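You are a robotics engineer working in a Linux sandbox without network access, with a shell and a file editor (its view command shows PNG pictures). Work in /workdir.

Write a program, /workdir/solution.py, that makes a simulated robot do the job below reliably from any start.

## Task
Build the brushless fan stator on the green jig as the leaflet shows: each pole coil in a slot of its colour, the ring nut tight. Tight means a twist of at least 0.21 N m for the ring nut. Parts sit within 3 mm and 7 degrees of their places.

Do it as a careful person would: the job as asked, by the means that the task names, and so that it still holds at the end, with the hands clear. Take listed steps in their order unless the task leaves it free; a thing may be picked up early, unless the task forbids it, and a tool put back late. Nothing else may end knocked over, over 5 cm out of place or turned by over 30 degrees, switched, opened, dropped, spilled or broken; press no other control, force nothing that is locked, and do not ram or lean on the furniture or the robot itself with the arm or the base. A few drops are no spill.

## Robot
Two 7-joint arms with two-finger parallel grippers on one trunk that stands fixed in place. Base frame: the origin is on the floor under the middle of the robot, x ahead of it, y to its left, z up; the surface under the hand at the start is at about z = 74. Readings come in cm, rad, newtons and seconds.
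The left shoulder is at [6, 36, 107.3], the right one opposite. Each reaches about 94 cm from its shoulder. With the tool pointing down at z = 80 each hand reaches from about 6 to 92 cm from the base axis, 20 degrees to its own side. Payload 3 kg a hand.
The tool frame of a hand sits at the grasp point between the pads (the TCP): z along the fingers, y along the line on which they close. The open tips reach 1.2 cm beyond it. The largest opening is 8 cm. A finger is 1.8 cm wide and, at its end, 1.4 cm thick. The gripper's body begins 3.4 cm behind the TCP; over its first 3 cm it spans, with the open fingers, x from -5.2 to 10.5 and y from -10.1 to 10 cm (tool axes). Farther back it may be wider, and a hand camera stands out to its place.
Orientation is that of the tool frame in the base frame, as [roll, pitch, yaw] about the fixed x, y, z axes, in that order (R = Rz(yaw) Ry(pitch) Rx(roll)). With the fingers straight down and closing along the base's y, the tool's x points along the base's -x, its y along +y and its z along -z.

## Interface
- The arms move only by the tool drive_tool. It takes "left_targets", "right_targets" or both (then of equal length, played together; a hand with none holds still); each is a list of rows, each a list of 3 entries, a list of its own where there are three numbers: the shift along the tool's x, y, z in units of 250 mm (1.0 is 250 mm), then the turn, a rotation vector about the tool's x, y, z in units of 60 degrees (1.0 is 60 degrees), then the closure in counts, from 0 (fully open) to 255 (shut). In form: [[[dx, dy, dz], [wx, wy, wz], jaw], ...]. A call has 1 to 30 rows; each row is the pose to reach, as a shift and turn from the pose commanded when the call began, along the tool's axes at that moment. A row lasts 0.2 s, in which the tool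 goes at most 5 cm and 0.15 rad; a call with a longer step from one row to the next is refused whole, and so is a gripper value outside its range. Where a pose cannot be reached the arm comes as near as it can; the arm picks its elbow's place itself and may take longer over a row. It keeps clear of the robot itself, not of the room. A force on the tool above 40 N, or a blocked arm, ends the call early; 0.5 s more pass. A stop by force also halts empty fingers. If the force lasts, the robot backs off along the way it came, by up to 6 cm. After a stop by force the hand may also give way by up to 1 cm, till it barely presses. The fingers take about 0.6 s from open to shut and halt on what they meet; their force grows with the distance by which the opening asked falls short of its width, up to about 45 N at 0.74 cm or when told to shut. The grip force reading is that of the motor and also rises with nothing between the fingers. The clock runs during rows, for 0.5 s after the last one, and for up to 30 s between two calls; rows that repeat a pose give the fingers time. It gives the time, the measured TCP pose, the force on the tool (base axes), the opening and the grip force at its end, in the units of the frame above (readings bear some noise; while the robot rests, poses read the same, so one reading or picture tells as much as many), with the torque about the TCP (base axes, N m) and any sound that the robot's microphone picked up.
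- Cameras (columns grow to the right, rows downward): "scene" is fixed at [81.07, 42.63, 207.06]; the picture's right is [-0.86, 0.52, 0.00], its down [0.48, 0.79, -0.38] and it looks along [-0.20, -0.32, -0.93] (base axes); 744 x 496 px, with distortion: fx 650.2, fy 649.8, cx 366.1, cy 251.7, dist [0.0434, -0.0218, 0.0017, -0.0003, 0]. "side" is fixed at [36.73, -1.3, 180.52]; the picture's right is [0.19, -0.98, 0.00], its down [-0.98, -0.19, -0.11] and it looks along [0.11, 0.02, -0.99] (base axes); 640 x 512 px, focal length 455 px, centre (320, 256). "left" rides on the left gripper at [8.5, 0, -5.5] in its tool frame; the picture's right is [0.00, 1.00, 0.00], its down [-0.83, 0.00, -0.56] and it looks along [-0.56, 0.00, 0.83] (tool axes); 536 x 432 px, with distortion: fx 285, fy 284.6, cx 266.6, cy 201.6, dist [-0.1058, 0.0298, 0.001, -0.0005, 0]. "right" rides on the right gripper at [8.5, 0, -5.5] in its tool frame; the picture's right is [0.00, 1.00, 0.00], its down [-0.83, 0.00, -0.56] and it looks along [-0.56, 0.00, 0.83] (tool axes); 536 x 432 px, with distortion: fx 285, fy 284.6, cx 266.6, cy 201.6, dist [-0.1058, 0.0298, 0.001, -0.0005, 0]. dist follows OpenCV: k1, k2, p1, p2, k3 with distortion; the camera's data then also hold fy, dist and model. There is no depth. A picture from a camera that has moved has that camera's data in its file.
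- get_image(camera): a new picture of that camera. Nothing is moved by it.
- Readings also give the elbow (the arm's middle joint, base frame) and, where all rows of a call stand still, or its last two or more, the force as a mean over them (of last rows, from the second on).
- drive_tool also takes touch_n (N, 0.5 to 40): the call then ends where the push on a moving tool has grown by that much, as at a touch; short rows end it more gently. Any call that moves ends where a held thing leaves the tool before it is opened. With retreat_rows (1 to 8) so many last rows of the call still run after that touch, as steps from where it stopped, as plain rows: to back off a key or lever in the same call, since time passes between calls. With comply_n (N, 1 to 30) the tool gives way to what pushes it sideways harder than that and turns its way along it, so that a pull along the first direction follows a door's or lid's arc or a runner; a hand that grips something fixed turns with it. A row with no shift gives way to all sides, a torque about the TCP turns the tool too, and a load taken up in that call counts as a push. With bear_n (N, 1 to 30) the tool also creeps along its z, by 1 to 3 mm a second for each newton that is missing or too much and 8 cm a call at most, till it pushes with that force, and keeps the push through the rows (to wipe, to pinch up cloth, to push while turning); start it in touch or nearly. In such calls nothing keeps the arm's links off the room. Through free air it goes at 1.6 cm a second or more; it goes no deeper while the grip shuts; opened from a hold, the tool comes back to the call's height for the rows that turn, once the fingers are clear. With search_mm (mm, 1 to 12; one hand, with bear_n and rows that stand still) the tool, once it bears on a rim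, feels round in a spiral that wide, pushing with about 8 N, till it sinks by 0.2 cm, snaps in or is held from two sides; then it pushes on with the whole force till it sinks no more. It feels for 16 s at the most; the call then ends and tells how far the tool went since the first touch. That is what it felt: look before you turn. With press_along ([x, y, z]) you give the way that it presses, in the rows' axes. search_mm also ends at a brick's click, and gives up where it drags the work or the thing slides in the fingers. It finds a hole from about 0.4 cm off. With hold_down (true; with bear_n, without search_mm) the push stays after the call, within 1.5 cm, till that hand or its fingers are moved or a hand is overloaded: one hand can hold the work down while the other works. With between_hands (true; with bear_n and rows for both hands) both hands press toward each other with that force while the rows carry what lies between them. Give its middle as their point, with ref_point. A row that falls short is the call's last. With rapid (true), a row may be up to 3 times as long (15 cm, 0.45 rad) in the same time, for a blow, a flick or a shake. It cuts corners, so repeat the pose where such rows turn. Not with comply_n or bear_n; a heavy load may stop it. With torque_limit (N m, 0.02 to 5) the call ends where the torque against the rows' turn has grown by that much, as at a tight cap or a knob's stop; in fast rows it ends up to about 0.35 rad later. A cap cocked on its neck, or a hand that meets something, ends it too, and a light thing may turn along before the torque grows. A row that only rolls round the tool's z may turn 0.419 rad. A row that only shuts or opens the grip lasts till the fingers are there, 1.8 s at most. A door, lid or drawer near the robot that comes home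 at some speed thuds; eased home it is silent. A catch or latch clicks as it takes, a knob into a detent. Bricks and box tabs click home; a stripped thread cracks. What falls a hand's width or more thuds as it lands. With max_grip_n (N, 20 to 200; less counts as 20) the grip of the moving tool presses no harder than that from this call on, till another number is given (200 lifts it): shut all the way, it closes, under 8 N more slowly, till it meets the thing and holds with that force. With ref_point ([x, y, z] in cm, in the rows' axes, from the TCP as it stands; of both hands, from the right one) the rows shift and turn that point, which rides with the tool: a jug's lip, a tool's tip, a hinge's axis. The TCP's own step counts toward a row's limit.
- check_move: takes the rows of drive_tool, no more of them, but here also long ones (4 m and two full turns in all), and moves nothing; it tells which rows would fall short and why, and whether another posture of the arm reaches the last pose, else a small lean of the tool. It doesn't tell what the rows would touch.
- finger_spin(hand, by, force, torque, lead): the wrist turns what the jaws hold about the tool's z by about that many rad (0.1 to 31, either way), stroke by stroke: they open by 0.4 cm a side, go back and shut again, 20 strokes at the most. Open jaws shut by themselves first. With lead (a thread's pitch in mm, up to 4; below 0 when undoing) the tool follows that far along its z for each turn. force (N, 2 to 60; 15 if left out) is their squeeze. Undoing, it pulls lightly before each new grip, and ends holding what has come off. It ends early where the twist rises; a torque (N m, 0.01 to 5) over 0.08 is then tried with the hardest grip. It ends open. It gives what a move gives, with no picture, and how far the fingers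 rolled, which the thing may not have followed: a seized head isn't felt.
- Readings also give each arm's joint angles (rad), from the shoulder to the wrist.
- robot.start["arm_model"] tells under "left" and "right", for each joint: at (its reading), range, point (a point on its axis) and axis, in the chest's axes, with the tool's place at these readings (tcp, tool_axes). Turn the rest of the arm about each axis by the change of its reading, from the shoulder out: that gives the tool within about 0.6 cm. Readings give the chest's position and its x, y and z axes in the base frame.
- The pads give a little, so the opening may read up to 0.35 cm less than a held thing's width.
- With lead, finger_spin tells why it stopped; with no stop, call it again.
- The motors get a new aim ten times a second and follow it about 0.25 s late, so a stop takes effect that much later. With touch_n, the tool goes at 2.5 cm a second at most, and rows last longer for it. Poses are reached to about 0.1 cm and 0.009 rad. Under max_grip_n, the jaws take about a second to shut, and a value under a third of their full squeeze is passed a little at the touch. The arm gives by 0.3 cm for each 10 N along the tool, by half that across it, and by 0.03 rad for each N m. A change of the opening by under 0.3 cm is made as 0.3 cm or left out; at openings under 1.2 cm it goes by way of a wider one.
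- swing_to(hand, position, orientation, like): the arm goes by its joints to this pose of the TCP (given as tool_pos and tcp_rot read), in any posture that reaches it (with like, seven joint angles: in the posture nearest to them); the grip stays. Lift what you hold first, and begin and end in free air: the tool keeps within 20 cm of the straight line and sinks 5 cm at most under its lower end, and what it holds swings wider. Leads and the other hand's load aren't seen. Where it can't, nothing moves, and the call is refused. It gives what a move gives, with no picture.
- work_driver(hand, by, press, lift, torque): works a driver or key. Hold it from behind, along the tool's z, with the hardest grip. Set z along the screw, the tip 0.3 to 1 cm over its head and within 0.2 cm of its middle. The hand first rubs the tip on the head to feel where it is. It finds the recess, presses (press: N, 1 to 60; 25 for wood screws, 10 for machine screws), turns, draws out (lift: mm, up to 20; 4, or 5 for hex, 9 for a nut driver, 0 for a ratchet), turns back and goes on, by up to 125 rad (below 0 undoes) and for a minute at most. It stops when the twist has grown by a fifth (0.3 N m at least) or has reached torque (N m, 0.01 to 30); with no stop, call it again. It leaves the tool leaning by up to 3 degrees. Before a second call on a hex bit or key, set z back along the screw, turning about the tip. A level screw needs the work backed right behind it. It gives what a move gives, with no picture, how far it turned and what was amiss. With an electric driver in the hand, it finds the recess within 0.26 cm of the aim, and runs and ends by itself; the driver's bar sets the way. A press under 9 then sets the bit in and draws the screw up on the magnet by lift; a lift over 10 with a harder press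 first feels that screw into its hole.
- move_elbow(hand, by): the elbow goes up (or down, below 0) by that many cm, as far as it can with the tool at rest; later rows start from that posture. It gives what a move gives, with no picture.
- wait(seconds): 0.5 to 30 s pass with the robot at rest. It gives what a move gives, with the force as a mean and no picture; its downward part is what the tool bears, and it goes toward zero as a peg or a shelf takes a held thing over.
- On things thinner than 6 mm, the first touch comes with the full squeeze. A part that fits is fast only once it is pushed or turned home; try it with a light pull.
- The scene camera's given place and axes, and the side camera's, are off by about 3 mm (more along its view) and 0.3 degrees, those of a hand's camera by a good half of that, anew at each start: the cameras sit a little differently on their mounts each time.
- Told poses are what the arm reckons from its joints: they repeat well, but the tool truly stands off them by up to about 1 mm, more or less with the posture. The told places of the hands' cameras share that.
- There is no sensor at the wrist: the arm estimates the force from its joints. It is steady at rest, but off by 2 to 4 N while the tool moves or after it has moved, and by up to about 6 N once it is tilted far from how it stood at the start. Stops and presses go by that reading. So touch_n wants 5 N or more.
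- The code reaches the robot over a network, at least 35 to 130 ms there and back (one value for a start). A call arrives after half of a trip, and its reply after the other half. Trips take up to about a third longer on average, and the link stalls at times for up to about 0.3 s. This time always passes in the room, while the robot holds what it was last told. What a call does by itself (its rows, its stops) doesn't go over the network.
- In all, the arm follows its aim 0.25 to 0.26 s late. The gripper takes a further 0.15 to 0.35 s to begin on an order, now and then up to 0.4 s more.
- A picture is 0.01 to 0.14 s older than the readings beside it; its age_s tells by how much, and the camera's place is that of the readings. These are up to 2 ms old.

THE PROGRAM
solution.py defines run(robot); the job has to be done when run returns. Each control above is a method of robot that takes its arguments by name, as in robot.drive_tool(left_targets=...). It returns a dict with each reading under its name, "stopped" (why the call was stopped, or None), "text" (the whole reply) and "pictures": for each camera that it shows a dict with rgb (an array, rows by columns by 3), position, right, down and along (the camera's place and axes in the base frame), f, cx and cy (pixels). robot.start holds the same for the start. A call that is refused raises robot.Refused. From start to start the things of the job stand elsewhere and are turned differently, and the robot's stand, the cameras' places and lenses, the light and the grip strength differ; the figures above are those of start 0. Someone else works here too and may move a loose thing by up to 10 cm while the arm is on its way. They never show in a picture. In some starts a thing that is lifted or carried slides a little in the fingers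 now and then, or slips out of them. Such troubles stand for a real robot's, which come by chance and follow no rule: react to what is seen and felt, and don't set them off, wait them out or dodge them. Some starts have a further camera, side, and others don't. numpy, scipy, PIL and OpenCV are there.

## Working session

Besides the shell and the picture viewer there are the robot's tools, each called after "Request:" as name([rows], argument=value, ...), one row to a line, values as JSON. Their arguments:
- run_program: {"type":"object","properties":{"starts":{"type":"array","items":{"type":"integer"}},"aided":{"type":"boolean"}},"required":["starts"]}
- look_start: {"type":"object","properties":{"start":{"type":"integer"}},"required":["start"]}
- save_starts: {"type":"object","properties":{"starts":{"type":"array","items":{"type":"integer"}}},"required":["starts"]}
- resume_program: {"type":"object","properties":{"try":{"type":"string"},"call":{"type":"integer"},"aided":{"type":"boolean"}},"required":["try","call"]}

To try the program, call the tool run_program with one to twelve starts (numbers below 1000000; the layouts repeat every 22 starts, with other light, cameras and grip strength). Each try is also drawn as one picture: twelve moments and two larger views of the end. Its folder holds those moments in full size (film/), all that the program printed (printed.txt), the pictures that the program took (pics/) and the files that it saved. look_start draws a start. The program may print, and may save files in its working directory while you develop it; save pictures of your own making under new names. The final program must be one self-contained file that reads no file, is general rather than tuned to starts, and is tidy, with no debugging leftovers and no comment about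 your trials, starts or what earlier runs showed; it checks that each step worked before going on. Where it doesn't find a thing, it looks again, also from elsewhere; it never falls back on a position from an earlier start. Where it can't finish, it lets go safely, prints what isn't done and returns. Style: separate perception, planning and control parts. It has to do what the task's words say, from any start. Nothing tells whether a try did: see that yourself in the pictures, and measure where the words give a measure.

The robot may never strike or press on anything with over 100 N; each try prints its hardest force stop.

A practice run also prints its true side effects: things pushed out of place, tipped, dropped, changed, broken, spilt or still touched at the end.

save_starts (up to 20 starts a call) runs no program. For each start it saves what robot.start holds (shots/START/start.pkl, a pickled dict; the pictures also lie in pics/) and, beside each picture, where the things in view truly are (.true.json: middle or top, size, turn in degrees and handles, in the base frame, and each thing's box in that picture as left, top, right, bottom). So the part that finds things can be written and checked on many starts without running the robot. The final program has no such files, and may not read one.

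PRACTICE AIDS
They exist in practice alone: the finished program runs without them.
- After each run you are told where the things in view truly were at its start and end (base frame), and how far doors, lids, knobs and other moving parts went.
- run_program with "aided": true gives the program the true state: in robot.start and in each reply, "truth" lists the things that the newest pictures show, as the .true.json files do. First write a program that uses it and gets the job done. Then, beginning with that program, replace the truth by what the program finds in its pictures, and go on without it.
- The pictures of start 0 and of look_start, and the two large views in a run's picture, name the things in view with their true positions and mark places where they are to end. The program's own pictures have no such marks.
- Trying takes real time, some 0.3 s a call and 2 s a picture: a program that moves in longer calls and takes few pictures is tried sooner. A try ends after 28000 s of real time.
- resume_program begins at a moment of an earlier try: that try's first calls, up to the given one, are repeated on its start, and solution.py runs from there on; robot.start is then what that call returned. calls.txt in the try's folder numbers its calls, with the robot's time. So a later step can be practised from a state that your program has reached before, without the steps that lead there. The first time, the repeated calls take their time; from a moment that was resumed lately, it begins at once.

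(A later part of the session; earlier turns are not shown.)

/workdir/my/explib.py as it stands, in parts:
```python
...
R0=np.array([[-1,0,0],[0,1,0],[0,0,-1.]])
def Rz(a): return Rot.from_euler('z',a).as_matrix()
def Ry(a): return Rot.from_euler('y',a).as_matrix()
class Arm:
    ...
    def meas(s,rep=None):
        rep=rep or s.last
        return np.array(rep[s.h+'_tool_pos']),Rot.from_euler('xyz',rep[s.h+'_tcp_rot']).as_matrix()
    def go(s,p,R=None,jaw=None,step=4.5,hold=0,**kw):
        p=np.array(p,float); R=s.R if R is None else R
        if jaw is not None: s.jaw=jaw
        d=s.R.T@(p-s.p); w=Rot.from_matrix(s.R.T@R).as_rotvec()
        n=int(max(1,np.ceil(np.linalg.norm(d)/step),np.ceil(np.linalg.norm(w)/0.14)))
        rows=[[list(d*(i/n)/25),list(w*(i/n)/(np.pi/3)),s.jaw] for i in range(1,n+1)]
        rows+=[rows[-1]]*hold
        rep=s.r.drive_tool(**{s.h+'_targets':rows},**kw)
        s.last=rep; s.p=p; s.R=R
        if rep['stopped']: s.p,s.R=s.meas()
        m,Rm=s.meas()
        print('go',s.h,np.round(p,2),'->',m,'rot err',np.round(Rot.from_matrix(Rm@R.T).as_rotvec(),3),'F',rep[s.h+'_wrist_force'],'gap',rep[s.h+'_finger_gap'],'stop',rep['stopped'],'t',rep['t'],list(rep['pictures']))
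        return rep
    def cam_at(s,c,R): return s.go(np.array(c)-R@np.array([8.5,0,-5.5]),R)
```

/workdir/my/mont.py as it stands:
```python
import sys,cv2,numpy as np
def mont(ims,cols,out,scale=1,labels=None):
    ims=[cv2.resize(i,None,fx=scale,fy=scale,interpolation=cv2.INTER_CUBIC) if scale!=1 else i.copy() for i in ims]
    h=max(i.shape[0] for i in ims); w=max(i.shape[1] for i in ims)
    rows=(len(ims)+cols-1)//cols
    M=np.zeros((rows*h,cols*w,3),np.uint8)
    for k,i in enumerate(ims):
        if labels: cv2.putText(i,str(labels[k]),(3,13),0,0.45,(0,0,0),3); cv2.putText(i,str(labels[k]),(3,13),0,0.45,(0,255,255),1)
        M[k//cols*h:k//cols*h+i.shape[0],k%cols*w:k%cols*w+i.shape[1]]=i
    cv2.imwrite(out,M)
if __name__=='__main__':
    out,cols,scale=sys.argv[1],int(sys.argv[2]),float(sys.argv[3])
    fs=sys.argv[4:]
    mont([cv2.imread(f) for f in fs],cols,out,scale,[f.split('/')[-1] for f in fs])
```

View /workdir/my/b.png

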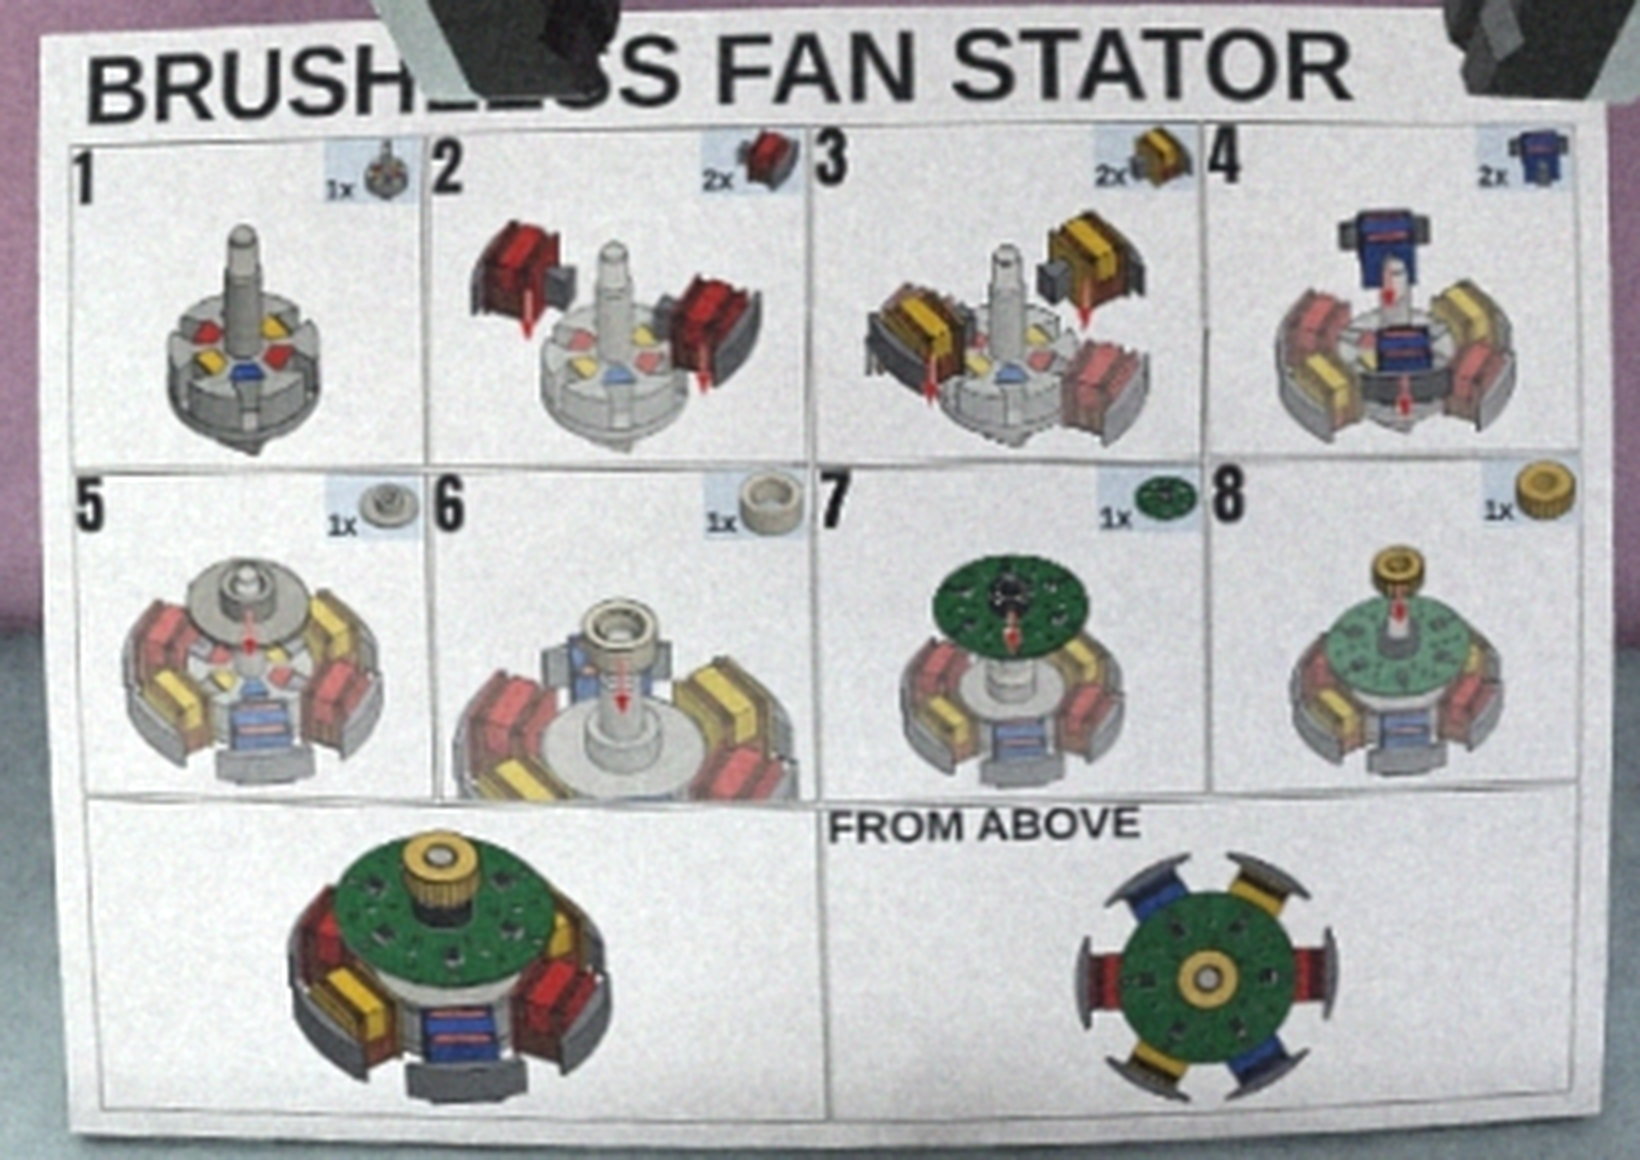

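View /workdir/my/a.png

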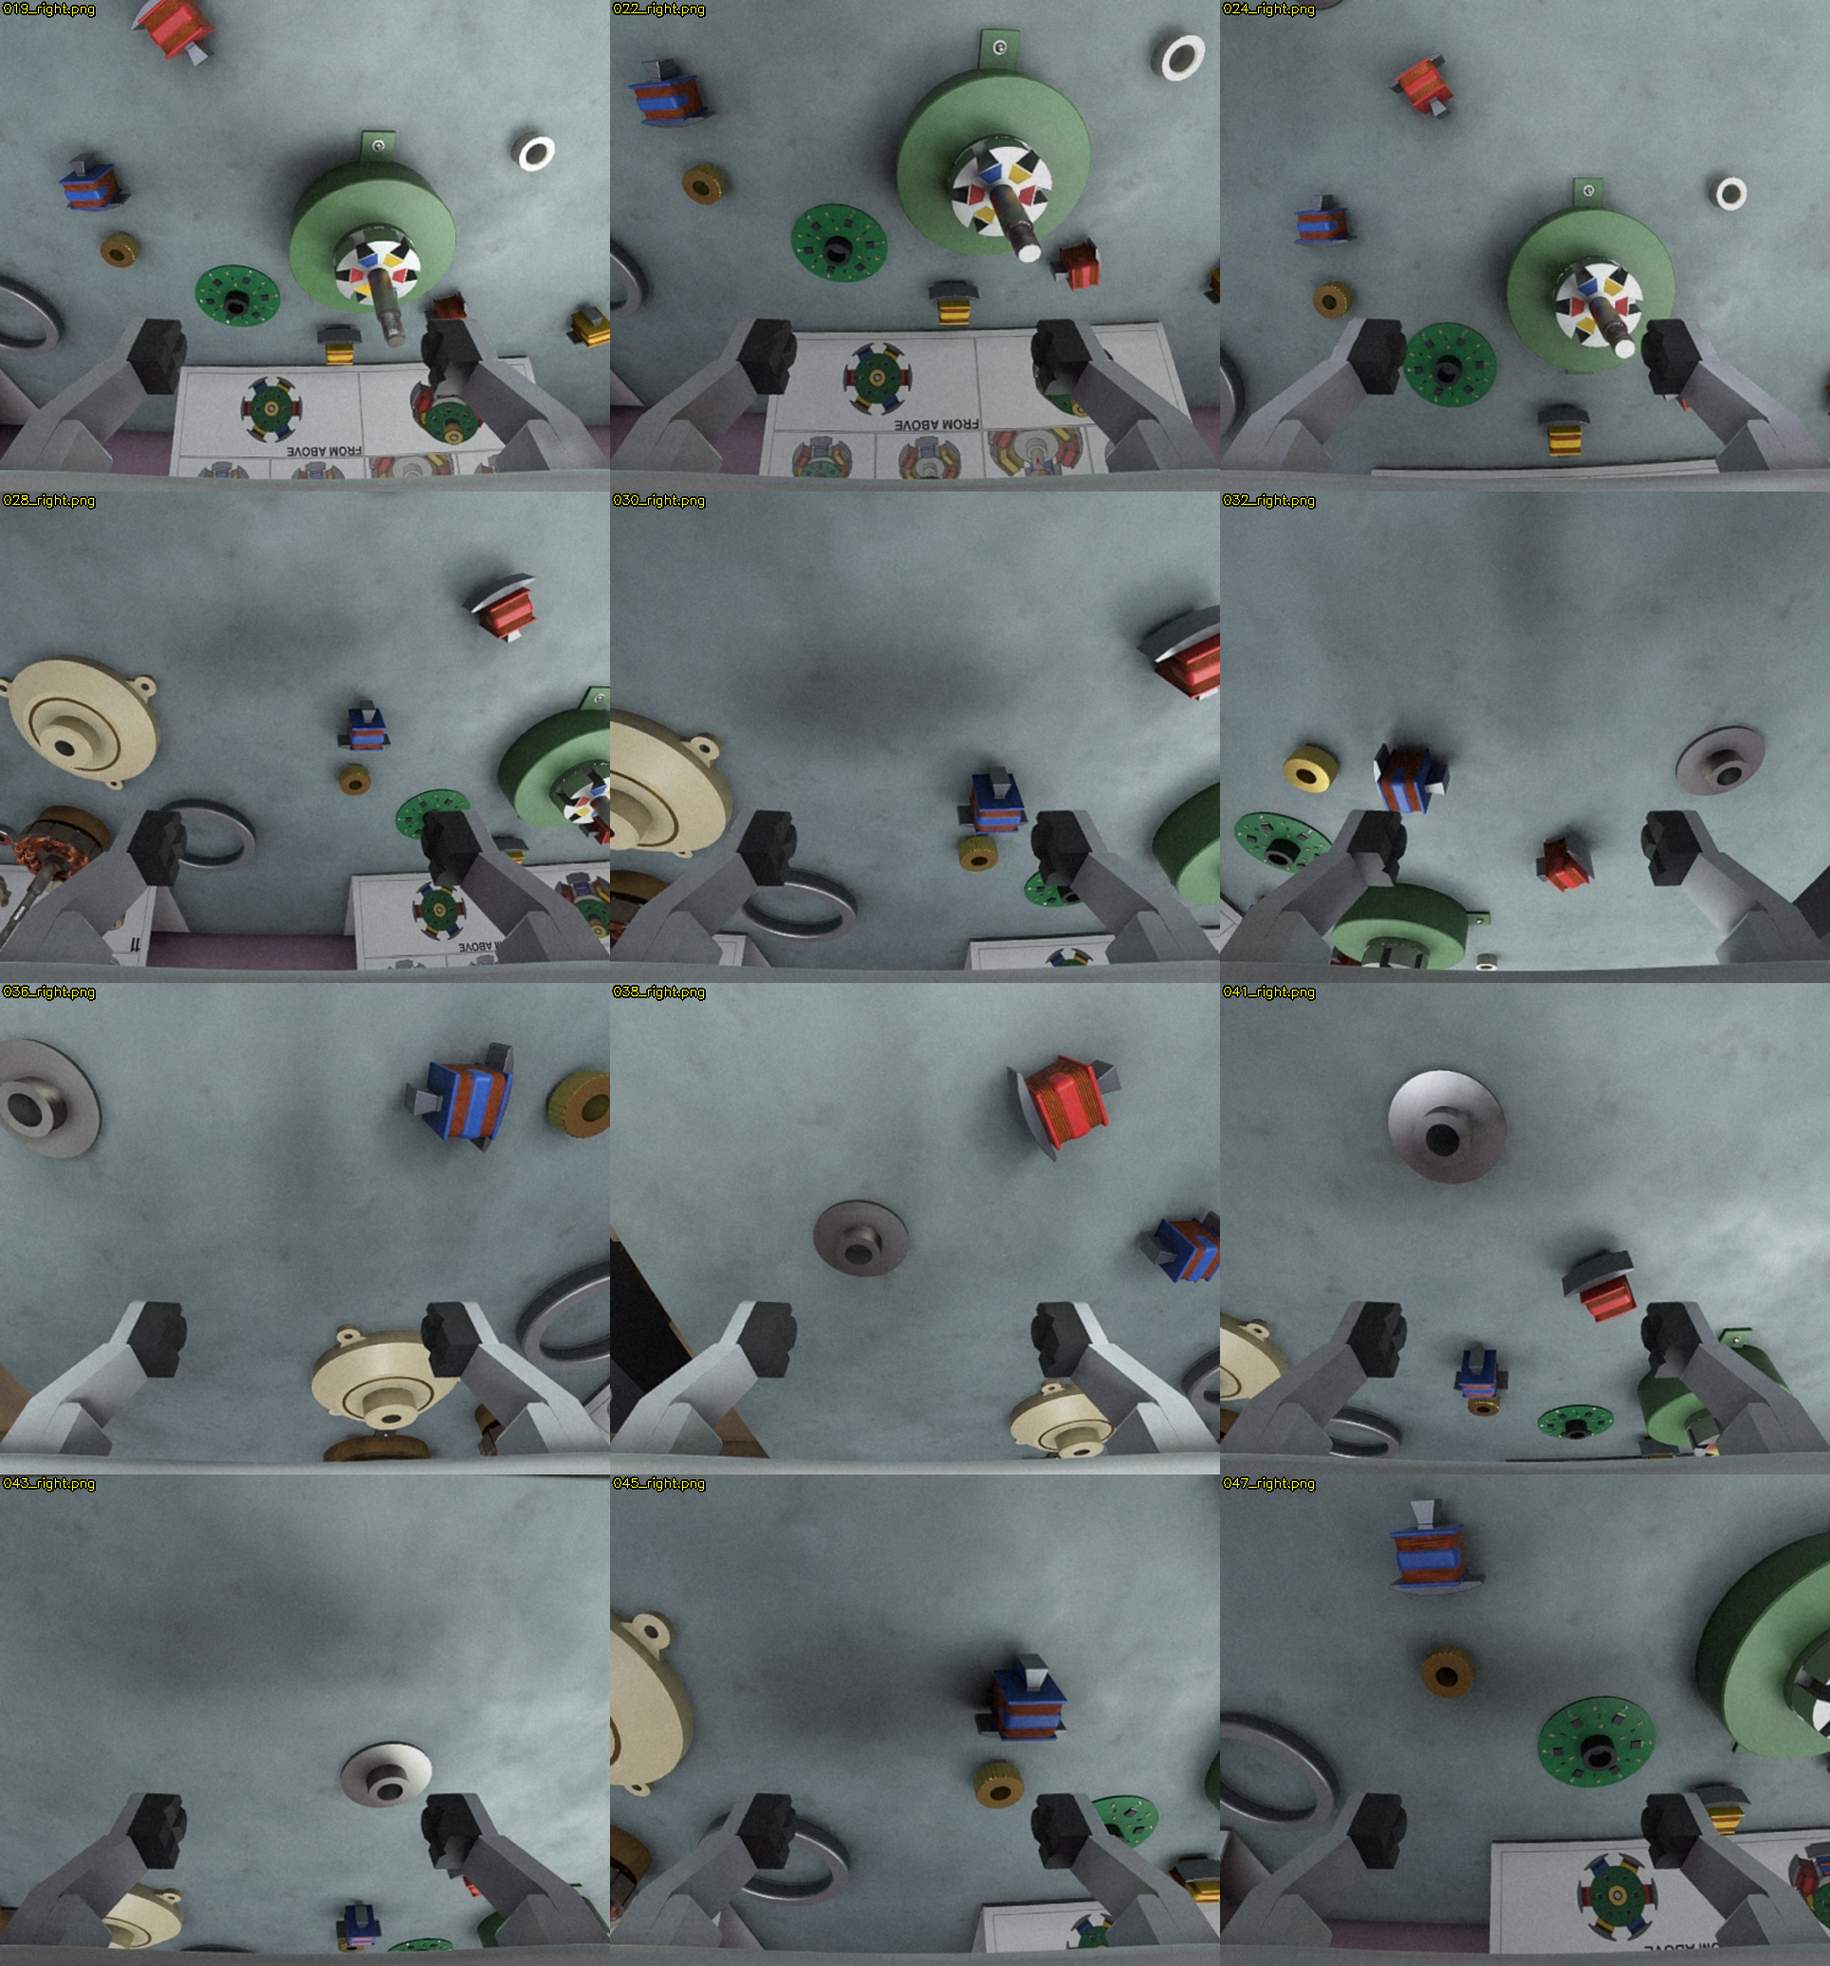

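```bash
cd /workdir; python3 - <<'E'
s=open('my/explib.py').read()
s=s.replace("""        m,Rm=s.meas()
""","""        m,Rm=s.meas()
        if np.linalg.norm(m-s.p)>0.4 or Rot.from_matrix(Rm@R.T).magnitude()>0.03: print('SHORT'); s.p,s.R=m,Rm
""")
open('my/explib.py','w').write(s)
E
cat my/explib.py > solution.py; cat >> solution.py <<'E'
def run(robot):
    a=Arm(robot,'right')
    def snap():
        r=robot.get_image(camera='right')
    def look(c,yaw,tilt,dist,axis_off=0):
        # camera looks at c from dist; tilt: tool pitch (0: fingers down, 34: camera straight down)
        R=Rz(np.radians(yaw))@Ry(np.radians(tilt))@R0
        al=R@np.array([-0.56,0,0.83]); dn=R@np.array([-0.83,0,-0.56])
        d=al*np.cos(np.radians(axis_off))+dn*np.sin(np.radians(axis_off))
        a.cam_at(np.array(c)-d*dist,R); snap()
    H=np.array([65.7,3,80.5])
    a.go([60,0,98],R0)
    for yaw in (0,45,90,135,180):
        look(H,yaw,0,13,-12)
    a.go([60,0,98],Rz(1.5)@R0)
    a.go([60,0,98],R0)
    for yaw in (-45,):
        look(H,yaw,0,13,-12)
    look(H,0,0,12.5,-34)
    look(H+[0,0,1],0,-35,12,-20)
    look(H+[0,0,1],60,-35,12,-20)
    a.go([60,0,98],Rz(1.0)@R0)
    look(H+[0,0,1],-50,-35,12,-20)
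    a.go([60,-5,98],R0)
    B=np.array([73.7,-8.6,75.4])
    a.go([65,-12,92],Rz(-1.0)@R0)
    look(B,-60,0,11,-34)
    a.go([65,-12,92],R0)
    look(B,20,0,11,-10)
    a.go([60,-18,92],R0)
    C=np.array([60.5,-18,75.5])
    for yaw,off in ((0,-30),(0,0),(45,0),(90,-30),(90,0),(135,0),(180,0)):
        look(C,yaw,0,10.5 if off else 12,off)
    a.go([60,-18,92],Rz(1.5)@R0)
    a.go([60,-18,92],R0)
    look(C,-90,0,12,0)
    a.go([60,-18,92],R0)
    look([67.3,-18.2,75.5],0,0,10,-20)
    a.go([50,-18,92],R0)
    look([41,-18.3,75.4],0,0,10,-20)
    look([41,-18.3,75.4],0,0,10,10)
    a.go([50,-18,95],R0)
    a.go([50,14,95],R0)
    look([58.1,14.6,75.2],0,0,10,0)
    a.go([50,0,98],R0)
E
```

```text
(no output)
```

Request:
run_program(starts=[0])

```text
start 0: the program ran to its end; ended at 85 s after 63 calls; force stops 0; side effects: none; picture: runs/004_start0/film.png
truly, at the start (base frame, cm): red pole coil middle [74.8, 12.0, 75.5], turned 108.0 degrees; yellow pole coil middle [76.9, 29.1, 75.5], turned 28.0 degrees; blue pole coil middle [65.3, 30.5, 75.5], turned 133.0 degrees; red pole coil middle [50.8, -9.3, 75.5], turned -148.0 degrees; yellow pole coil middle [79.6, 1.6, 75.5], turned -179.0 degrees; blue pole coil middle [60.5, -18.0, 75.5], turned 2.0 degrees; clamp disc middle [41.0, -18.3, 74.7], turned -161.0 degrees; nylon spacer middle [58.1, 14.6, 74.6], turned 26.0 degrees; driver board middle [73.7, -8.6, 74.7], turned -143.0 degrees; ring nut middle [67.3, -18.2, 74.7], turned 89.0 degrees; stator hub middle [65.7, 3.0, 80.0], turned -90.0 degrees; top cover middle [61.9, -42.5, 76.0], turned -90.0 degrees; spares box lid flap middle [44.7, 36.9, 74.1], turned to 0.0 degrees (shut 90.0, open 0.0); spares box left lid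 wing middle [55.2, 46.2, 74.1], turned to 0.0 degrees (shut 90.0, open 0.0); spares box lid middle [44.7, 46.5, 74.1], turned to 0.0 degrees (shut 90.0, open 0.0); rotor ring middle [76.7, -34.5, 74.8], turned -90.0 degrees
truly, at the end (base frame, cm): red pole coil middle [74.8, 12.0, 75.5], turned 108.0 degrees; yellow pole coil middle [76.9, 29.1, 75.5], turned 28.0 degrees; blue pole coil middle [65.3, 30.5, 75.5], turned 133.0 degrees; red pole coil middle [50.8, -9.3, 75.5], turned -148.0 degrees; yellow pole coil middle [79.6, 1.6, 75.5], turned -179.0 degrees; blue pole coil middle [60.5, -18.0, 75.5], turned 2.0 degrees; clamp disc middle [41.0, -18.3, 74.7], turned -161.0 degrees; nylon spacer middle [58.1, 14.6, 74.6], turned 26.0 degrees; driver board middle [73.7, -8.6, 74.7], turned -143.0 degrees; ring nut middle [67.3, -18.2, 74.7], turned 89.0 degrees; stator hub middle [65.7, 3.0, 80.0], turned -90.0 degrees; spares box lid flap middle [44.7, 36.9, 74.1], turned to 0.0 degrees (shut 90.0, open 0.0); spares box left lid wing middle [55.2, 46.2, 74.1], turned to 0.0 degrees (shut 90.0, open 0.0); spares box lid middle [44.7, 46.5, 74.1], turned to 0.0 degrees (shut 90.0, open 0.0)
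truly, parts that move: spares box lid flap turns from 90 (shut) to 0 (open) degrees: 0 at the start, 0 to 0 on the way, 0 at the end; spares box left lid wing turns from 90 (shut) to 0 (open) degrees: 0 at the start, 0 to 0 on the way, 0 at the end; spares box lid turns from 90 (shut) to 0 (open) degrees: 0 at the start, 0 to 0 on the way, 0 at the end; spares box right lid wing turns from 90 (shut) to 0 (open) degrees: 0 at the start, 0 to 0 on the way, 0 at the end
rr [-0.002  0.002  0.004] F [0.0, 0.4, -0.2] gap 7.99 stop None t 46.5 []
go right [ 62.28 -18.    79.96] -> [ 62.25 -18.02  79.99] rot err [-0.004 -0.003  0.004] F [-1.0, 1.6, 0.1] gap 7.99 stop None t 47.8 []
go right [ 61.76 -16.74  79.96] -> [ 61.81 -16.7   80.03] rot err [0.001 0.004 0.001] F [-0.2, 0.5, -2.0] gap 7.99 stop None t 49.8 []
go right [ 60.5  -10.23  80.49] -> [ 60.53 -10.19  80.51] rot err [-0.002  0.004 -0.   ] F [0.6, -0.1, -0.2] gap 7.99 stop None t 51.8 []
go right [ 60.5  -16.22  79.96] -> [ 60.53 -16.21  80.03] rot err [-0.002  0.001 -0.002] F [-0.2, -0.1, -0.1] gap 7.99 stop None t 53.1 []
go right [ 59.24 -16.74  79.96] -> [ 59.26 -16.7   79.98] rot err [0.003 0.    0.003] F [0.3, 0.5, -0.3] gap 7.99 stop None t 55.2 []
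go right [ 58.72 -18.    79.96] -> [ 58.72 -17.93  80.03] rot err [ 0.002 -0.001  0.002] F [0.4, 0.7, -0.1] gap 7.99 stop None t 57.2 []
go right [ 60. -18.  92.] -> [ 60.02 -17.97  92.04] rot err [ 0.002 -0.002 -0.   ] F [0.3, -0.3, 0.0] gap 7.99 stop None t 60.6 []
go right [ 60. -18.  92.] -> [ 60.05 -17.94  92.08] rot err [-0.004  0.004 -0.006] F [0.9, 1.0, 0.4] gap 7.99 stop None t 63.5 []
go right [ 60.5  -19.78  79.96] -> [ 60.58 -19.7   79.98] rot err [-0.003 -0.001 -0.004] F [0.6, -0.2, -1.3] gap 7.99 stop None t 66.6 []
go right [ 60. -18.  92.] -> [ 59.98 -17.99  92.04] rot err [-0.002 -0.     0.004] F [0.3, 0.8, -0.1] gap 7.99 stop None t 69.8 []
go right [ 73.38 -18.2   79.71] -> [ 73.43 -18.19  79.77] rot err [-0.002  0.004 -0.002] F [0.7, 0.5, -1.3] gap 7.99 stop None t 71.4 []
go right [ 50. -18.  92.] -> [ 50.04 -18.08  92.01] rot err [-0.001 -0.001 -0.002] F [0.6, 0.7, 0.3] gap 7.99 stop None t 73.6 []
go right [ 47.08 -18.3   79.61] -> [ 47.07 -18.24  79.68] rot err [-0.002  0.    -0.001] F [-0.5, -0.3, -1.3] gap 7.99 stop None t 74.8 []
go right [ 42.54 -18.3   77.1 ] -> [ 42.55 -18.31  77.14] rot err [-0.002 -0.001 -0.002] F [1.2, -0.1, -1.0] gap 7.99 stop None t 76.3 []
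go right [ 50. -18.  95.] -> [ 50.   -18.04  94.96] rot err [-0.001  0.    -0.002] F [0.2, 0.3, -1.0] gap 7.99 stop None t 78.9 []
go right [50. 14. 95.] -> [49.97 13.99 94.98] rot err [-0.004  0.    -0.002] F [-0.4, 0.7, -1.2] gap 7.99 stop None t 81.4 []
SHORT
go right [61.  14.6 78. ] -> [53.33 14.19 89.86] rot err [-0.002  0.002 -0.002] F [0.6, 1.5, -0.4] gap 7.99 stop None t 82.5 []
go right [50.  0. 98.] -> [ 5.006e+01 -3.000e-02  9.808e+01] rot err [-0.002  0.    -0.002] F [-0.4, 0.3, -1.1] gap 7.99 stop None t 84.8 []
```

```bash
cd /workdir; cat runs/004_start0/printed.txt | cut -c1-150; P=runs/004_start0/pics; ls $P/*right.png | wc -l; F=($(ls $P/*right.png)); python3 my/mont.py my/a.png 3 1.2 ${F[@]:1:12};  python3 my/mont.py my/b.png 3 1.2 ${F[@]:13:12}
```

```text
go right [60.  0. 98.] -> [60.03 -0.   98.01] rot err [-0.004  0.003 -0.002] F [-1.1, 0.1, -0.9] gap 7.99 stop None t 1.6 []
go right [69.32  3.   87.07] -> [69.28  2.92 87.08] rot err [-0.002  0.002  0.   ] F [-0.1, -0.1, 0.3] gap 7.99 stop None t 3.0 []
go right [68.26  5.56 87.07] -> [68.26  5.52 87.06] rot err [-0.004 -0.001  0.001] F [-0.9, 0.4, -2.2] gap 7.99 stop None t 5.1 []
go right [65.7   6.62 87.07] -> [65.71  6.63 87.05] rot err [-0.003 -0.002  0.002] F [0.3, -0.5, -0.1] gap 7.99 stop None t 7.1 []
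go right [63.14  5.56 87.07] -> [63.14  5.55 87.1 ] rot err [ 0.    -0.005  0.   ] F [0.5, -0.1, -0.2] gap 7.99 stop None t 9.1 []
go right [62.08  3.   87.07] -> [62.06  3.1  87.07] rot err [-0.    -0.005 -0.   ] F [-0.4, 0.1, -1.0] gap 7.99 stop None t 11.0 []
go right [60.  0. 98.] -> [ 6.003e+01 -3.000e-02  9.796e+01] rot err [ 0.005  0.    -0.002] F [-0.8, 1.3, -1.2] gap 7.99 stop None t 14.3 []
go right [60.  0. 98.] -> [ 6.001e+01 -1.000e-02  9.798e+01] rot err [-0.    -0.002 -0.004] F [0.3, 1.3, -0.5] gap 7.99 stop None t 17.1 []
go right [68.26  0.44 87.07] -> [68.28  0.45 87.22] rot err [ 0.     0.003 -0.   ] F [0.6, 0.6, -1.1] gap 7.99 stop None t 19.8 []
go right [74.2   3.   87.52] -> [74.2   3.02 87.58] rot err [ 0.002 -0.002 -0.002] F [0.9, -1.1, 0.4] gap 7.99 stop None t 22.6 []
go right [66.75  3.   89.75] -> [66.72  3.07 89.86] rot err [ 0.    -0.004  0.001] F [0.8, 0.4, 0.5] gap 7.99 stop None t 24.4 []
go right [66.22  3.91 89.75] -> [66.23  3.91 89.8 ] rot err [-0.    -0.    -0.001] F [-0.9, 0.2, -0.1] gap 7.99 stop None t 26.9 []
go right [60.  0. 98.] -> [5.998e+01 2.000e-02 9.809e+01] rot err [ 0.002 -0.001  0.004] F [0.2, 0.5, -1.5] gap 7.99 stop None t 28.6 []
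go right [66.37  2.2  89.75] -> [66.38  2.23 89.79] rot err [-0.001 -0.002 -0.003] F [1.2, -1.4, -0.3] gap 7.99 stop None t 32.1 []
go right [60. -5. 98.] -> [59.98 -4.96 98.04] rot err [ 0.002 -0.004 -0.001] F [0.9, -0.1, 0.4] gap 7.99 stop None t 34.6 []
go right [ 65. -12.  92.] -> [ 65.04 -11.99  92.06] rot err [-0.001  0.001  0.   ] F [1.0, -0.1, 1.5] gap 7.99 stop None t 37.0 []
go right [ 77.95 -15.96  80.91] -> [ 77.96 -15.94  80.86] rot err [ 0.002  0.003 -0.   ] F [0.1, 1.6, 0.3] gap 7.99 stop None t 38.7 []
go right [ 65. -12.  92.] -> [ 65.06 -11.98  91.98] rot err [-0.001 -0.002  0.001] F [-0.3, 0.8, -0.3] gap 7.99 stop None t 41.1 []
go right [77.48 -7.23 79.96] -> [77.51 -7.22 80.01] rot err [-0.002  0.001  0.002] F [-0.7, 1.3, -1.6] gap 7.99 stop None t 42.8 []
go right [ 60. -18.  92.] -> [ 60.06 -17.97  91.99] rot err [-0.002 -0.002  0.004] F [0.9, -0.7, -0.6] gap 7.99 stop None t 45.1 []
go right [ 68.27 -18.    80.49] -> [ 68.25 -17.97  80.49] rot err [-0.002  0.002  0.004] F [0.0, 0.4, -0.2] gap 7.99 stop None t 46.5 []
go right [ 62.28 -18.    79.96] -> [ 62.25 -18.02  79.99] rot err [-0.004 -0.003  0.004] F [-1.0, 1.6, 0.1] gap 7.99 stop None t 47.8 []
go right [ 61.76 -16.74  79.96] -> [ 61.81 -16.7   80.03] rot err [0.001 0.004 0.001] F [-0.2, 0.5, -2.0] gap 7.99 stop None t 49.8 []
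go right [ 60.5  -10.23  80.49] -> [ 60.53 -10.19  80.51] rot err [-0.002  0.004 -0.   ] F [0.6, -0.1, -0.2] gap 7.99 stop None t 51.8 []
go right [ 60.5  -16.22  79.96] -> [ 60.53 -16.21  80.03] rot err [-0.002  0.001 -0.002] F [-0.2, -0.1, -0.1] gap 7.99 stop None t 53.1 []
go right [ 59.24 -16.74  79.96] -> [ 59.26 -16.7   79.98] rot err [0.003 0.    0.003] F [0.3, 0.5, -0.3] gap 7.99 stop None t 55.2 []
go right [ 58.72 -18.    79.96] -> [ 58.72 -17.93  80.03] rot err [ 0.002 -0.001  0.002] F [0.4, 0.7, -0.1] gap 7.99 stop None t 57.2 []
go right [ 60. -18.  92.] -> [ 60.02 -17.97  92.04] rot err [ 0.002 -0.002 -0.   ] F [0.3, -0.3, 0.0] gap 7.99 stop None t 60.6 []
go right [ 60. -18.  92.] -> [ 60.05 -17.94  92.08] rot err [-0.004  0.004 -0.006] F [0.9, 1.0, 0.4] gap 7.99 stop None t 63.5 []
go right [ 60.5  -19.78  79.96] -> [ 60.58 -19.7   79.98] rot err [-0.003 -0.001 -0.004] F [0.6, -0.2, -1.3] gap 7.99 stop None t 66.6 []
go right [ 60. -18.  92.] -> [ 59.98 -17.99  92.04] rot err [-0.002 -0.     0.004] F [0.3, 0.8, -0.1] gap 7.99 stop None t 69.8 []
go right [ 73.38 -18.2   79.71] -> [ 73.43 -18.19  79.77] rot err [-0.002  0.004 -0.002] F [0.7, 0.5, -1.3] gap 7.99 stop None t 71.4 []
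go right [ 50. -18.  92.] -> [ 50.04 -18.08  92.01] rot err [-0.001 -0.001 -0.002] F [0.6, 0.7, 0.3] gap 7.99 stop None t 73.6 []
go right [ 47.08 -18.3   79.61] -> [ 47.07 -18.24  79.68] rot err [-0.002  0.    -0.001] F [-0.5, -0.3, -1.3] gap 7.99 stop None t 74.8 []
go right [ 42.54 -18.3   77.1 ] -> [ 42.55 -18.31  77.14] rot err [-0.002 -0.001 -0.002] F [1.2, -0.1, -1.0] gap 7.99 stop None t 76.3 []
go right [ 50. -18.  95.] -> [ 50.   -18.04  94.96] rot err [-0.001  0.    -0.002] F [0.2, 0.3, -1.0] gap 7.99 stop None t 78.9 []
go right [50. 14. 95.] -> [49.97 13.99 94.98] rot err [-0.004  0.    -0.002] F [-0.4, 0.7, -1.2] gap 7.99 stop None t 81.4 []
SHORT
go right [61.  14.6 78. ] -> [53.33 14.19 89.86] rot err [-0.002  0.002 -0.002] F [0.6, 1.5, -0.4] gap 7.99 stop None t 82.5 []
go right [50.  0. 98.] -> [ 5.006e+01 -3.000e-02  9.808e+01] rot err [-0.002  0.    -0.002] F [-0.4, 0.3, -1.1] gap 7.99 stop None t 84.8 []
25
```

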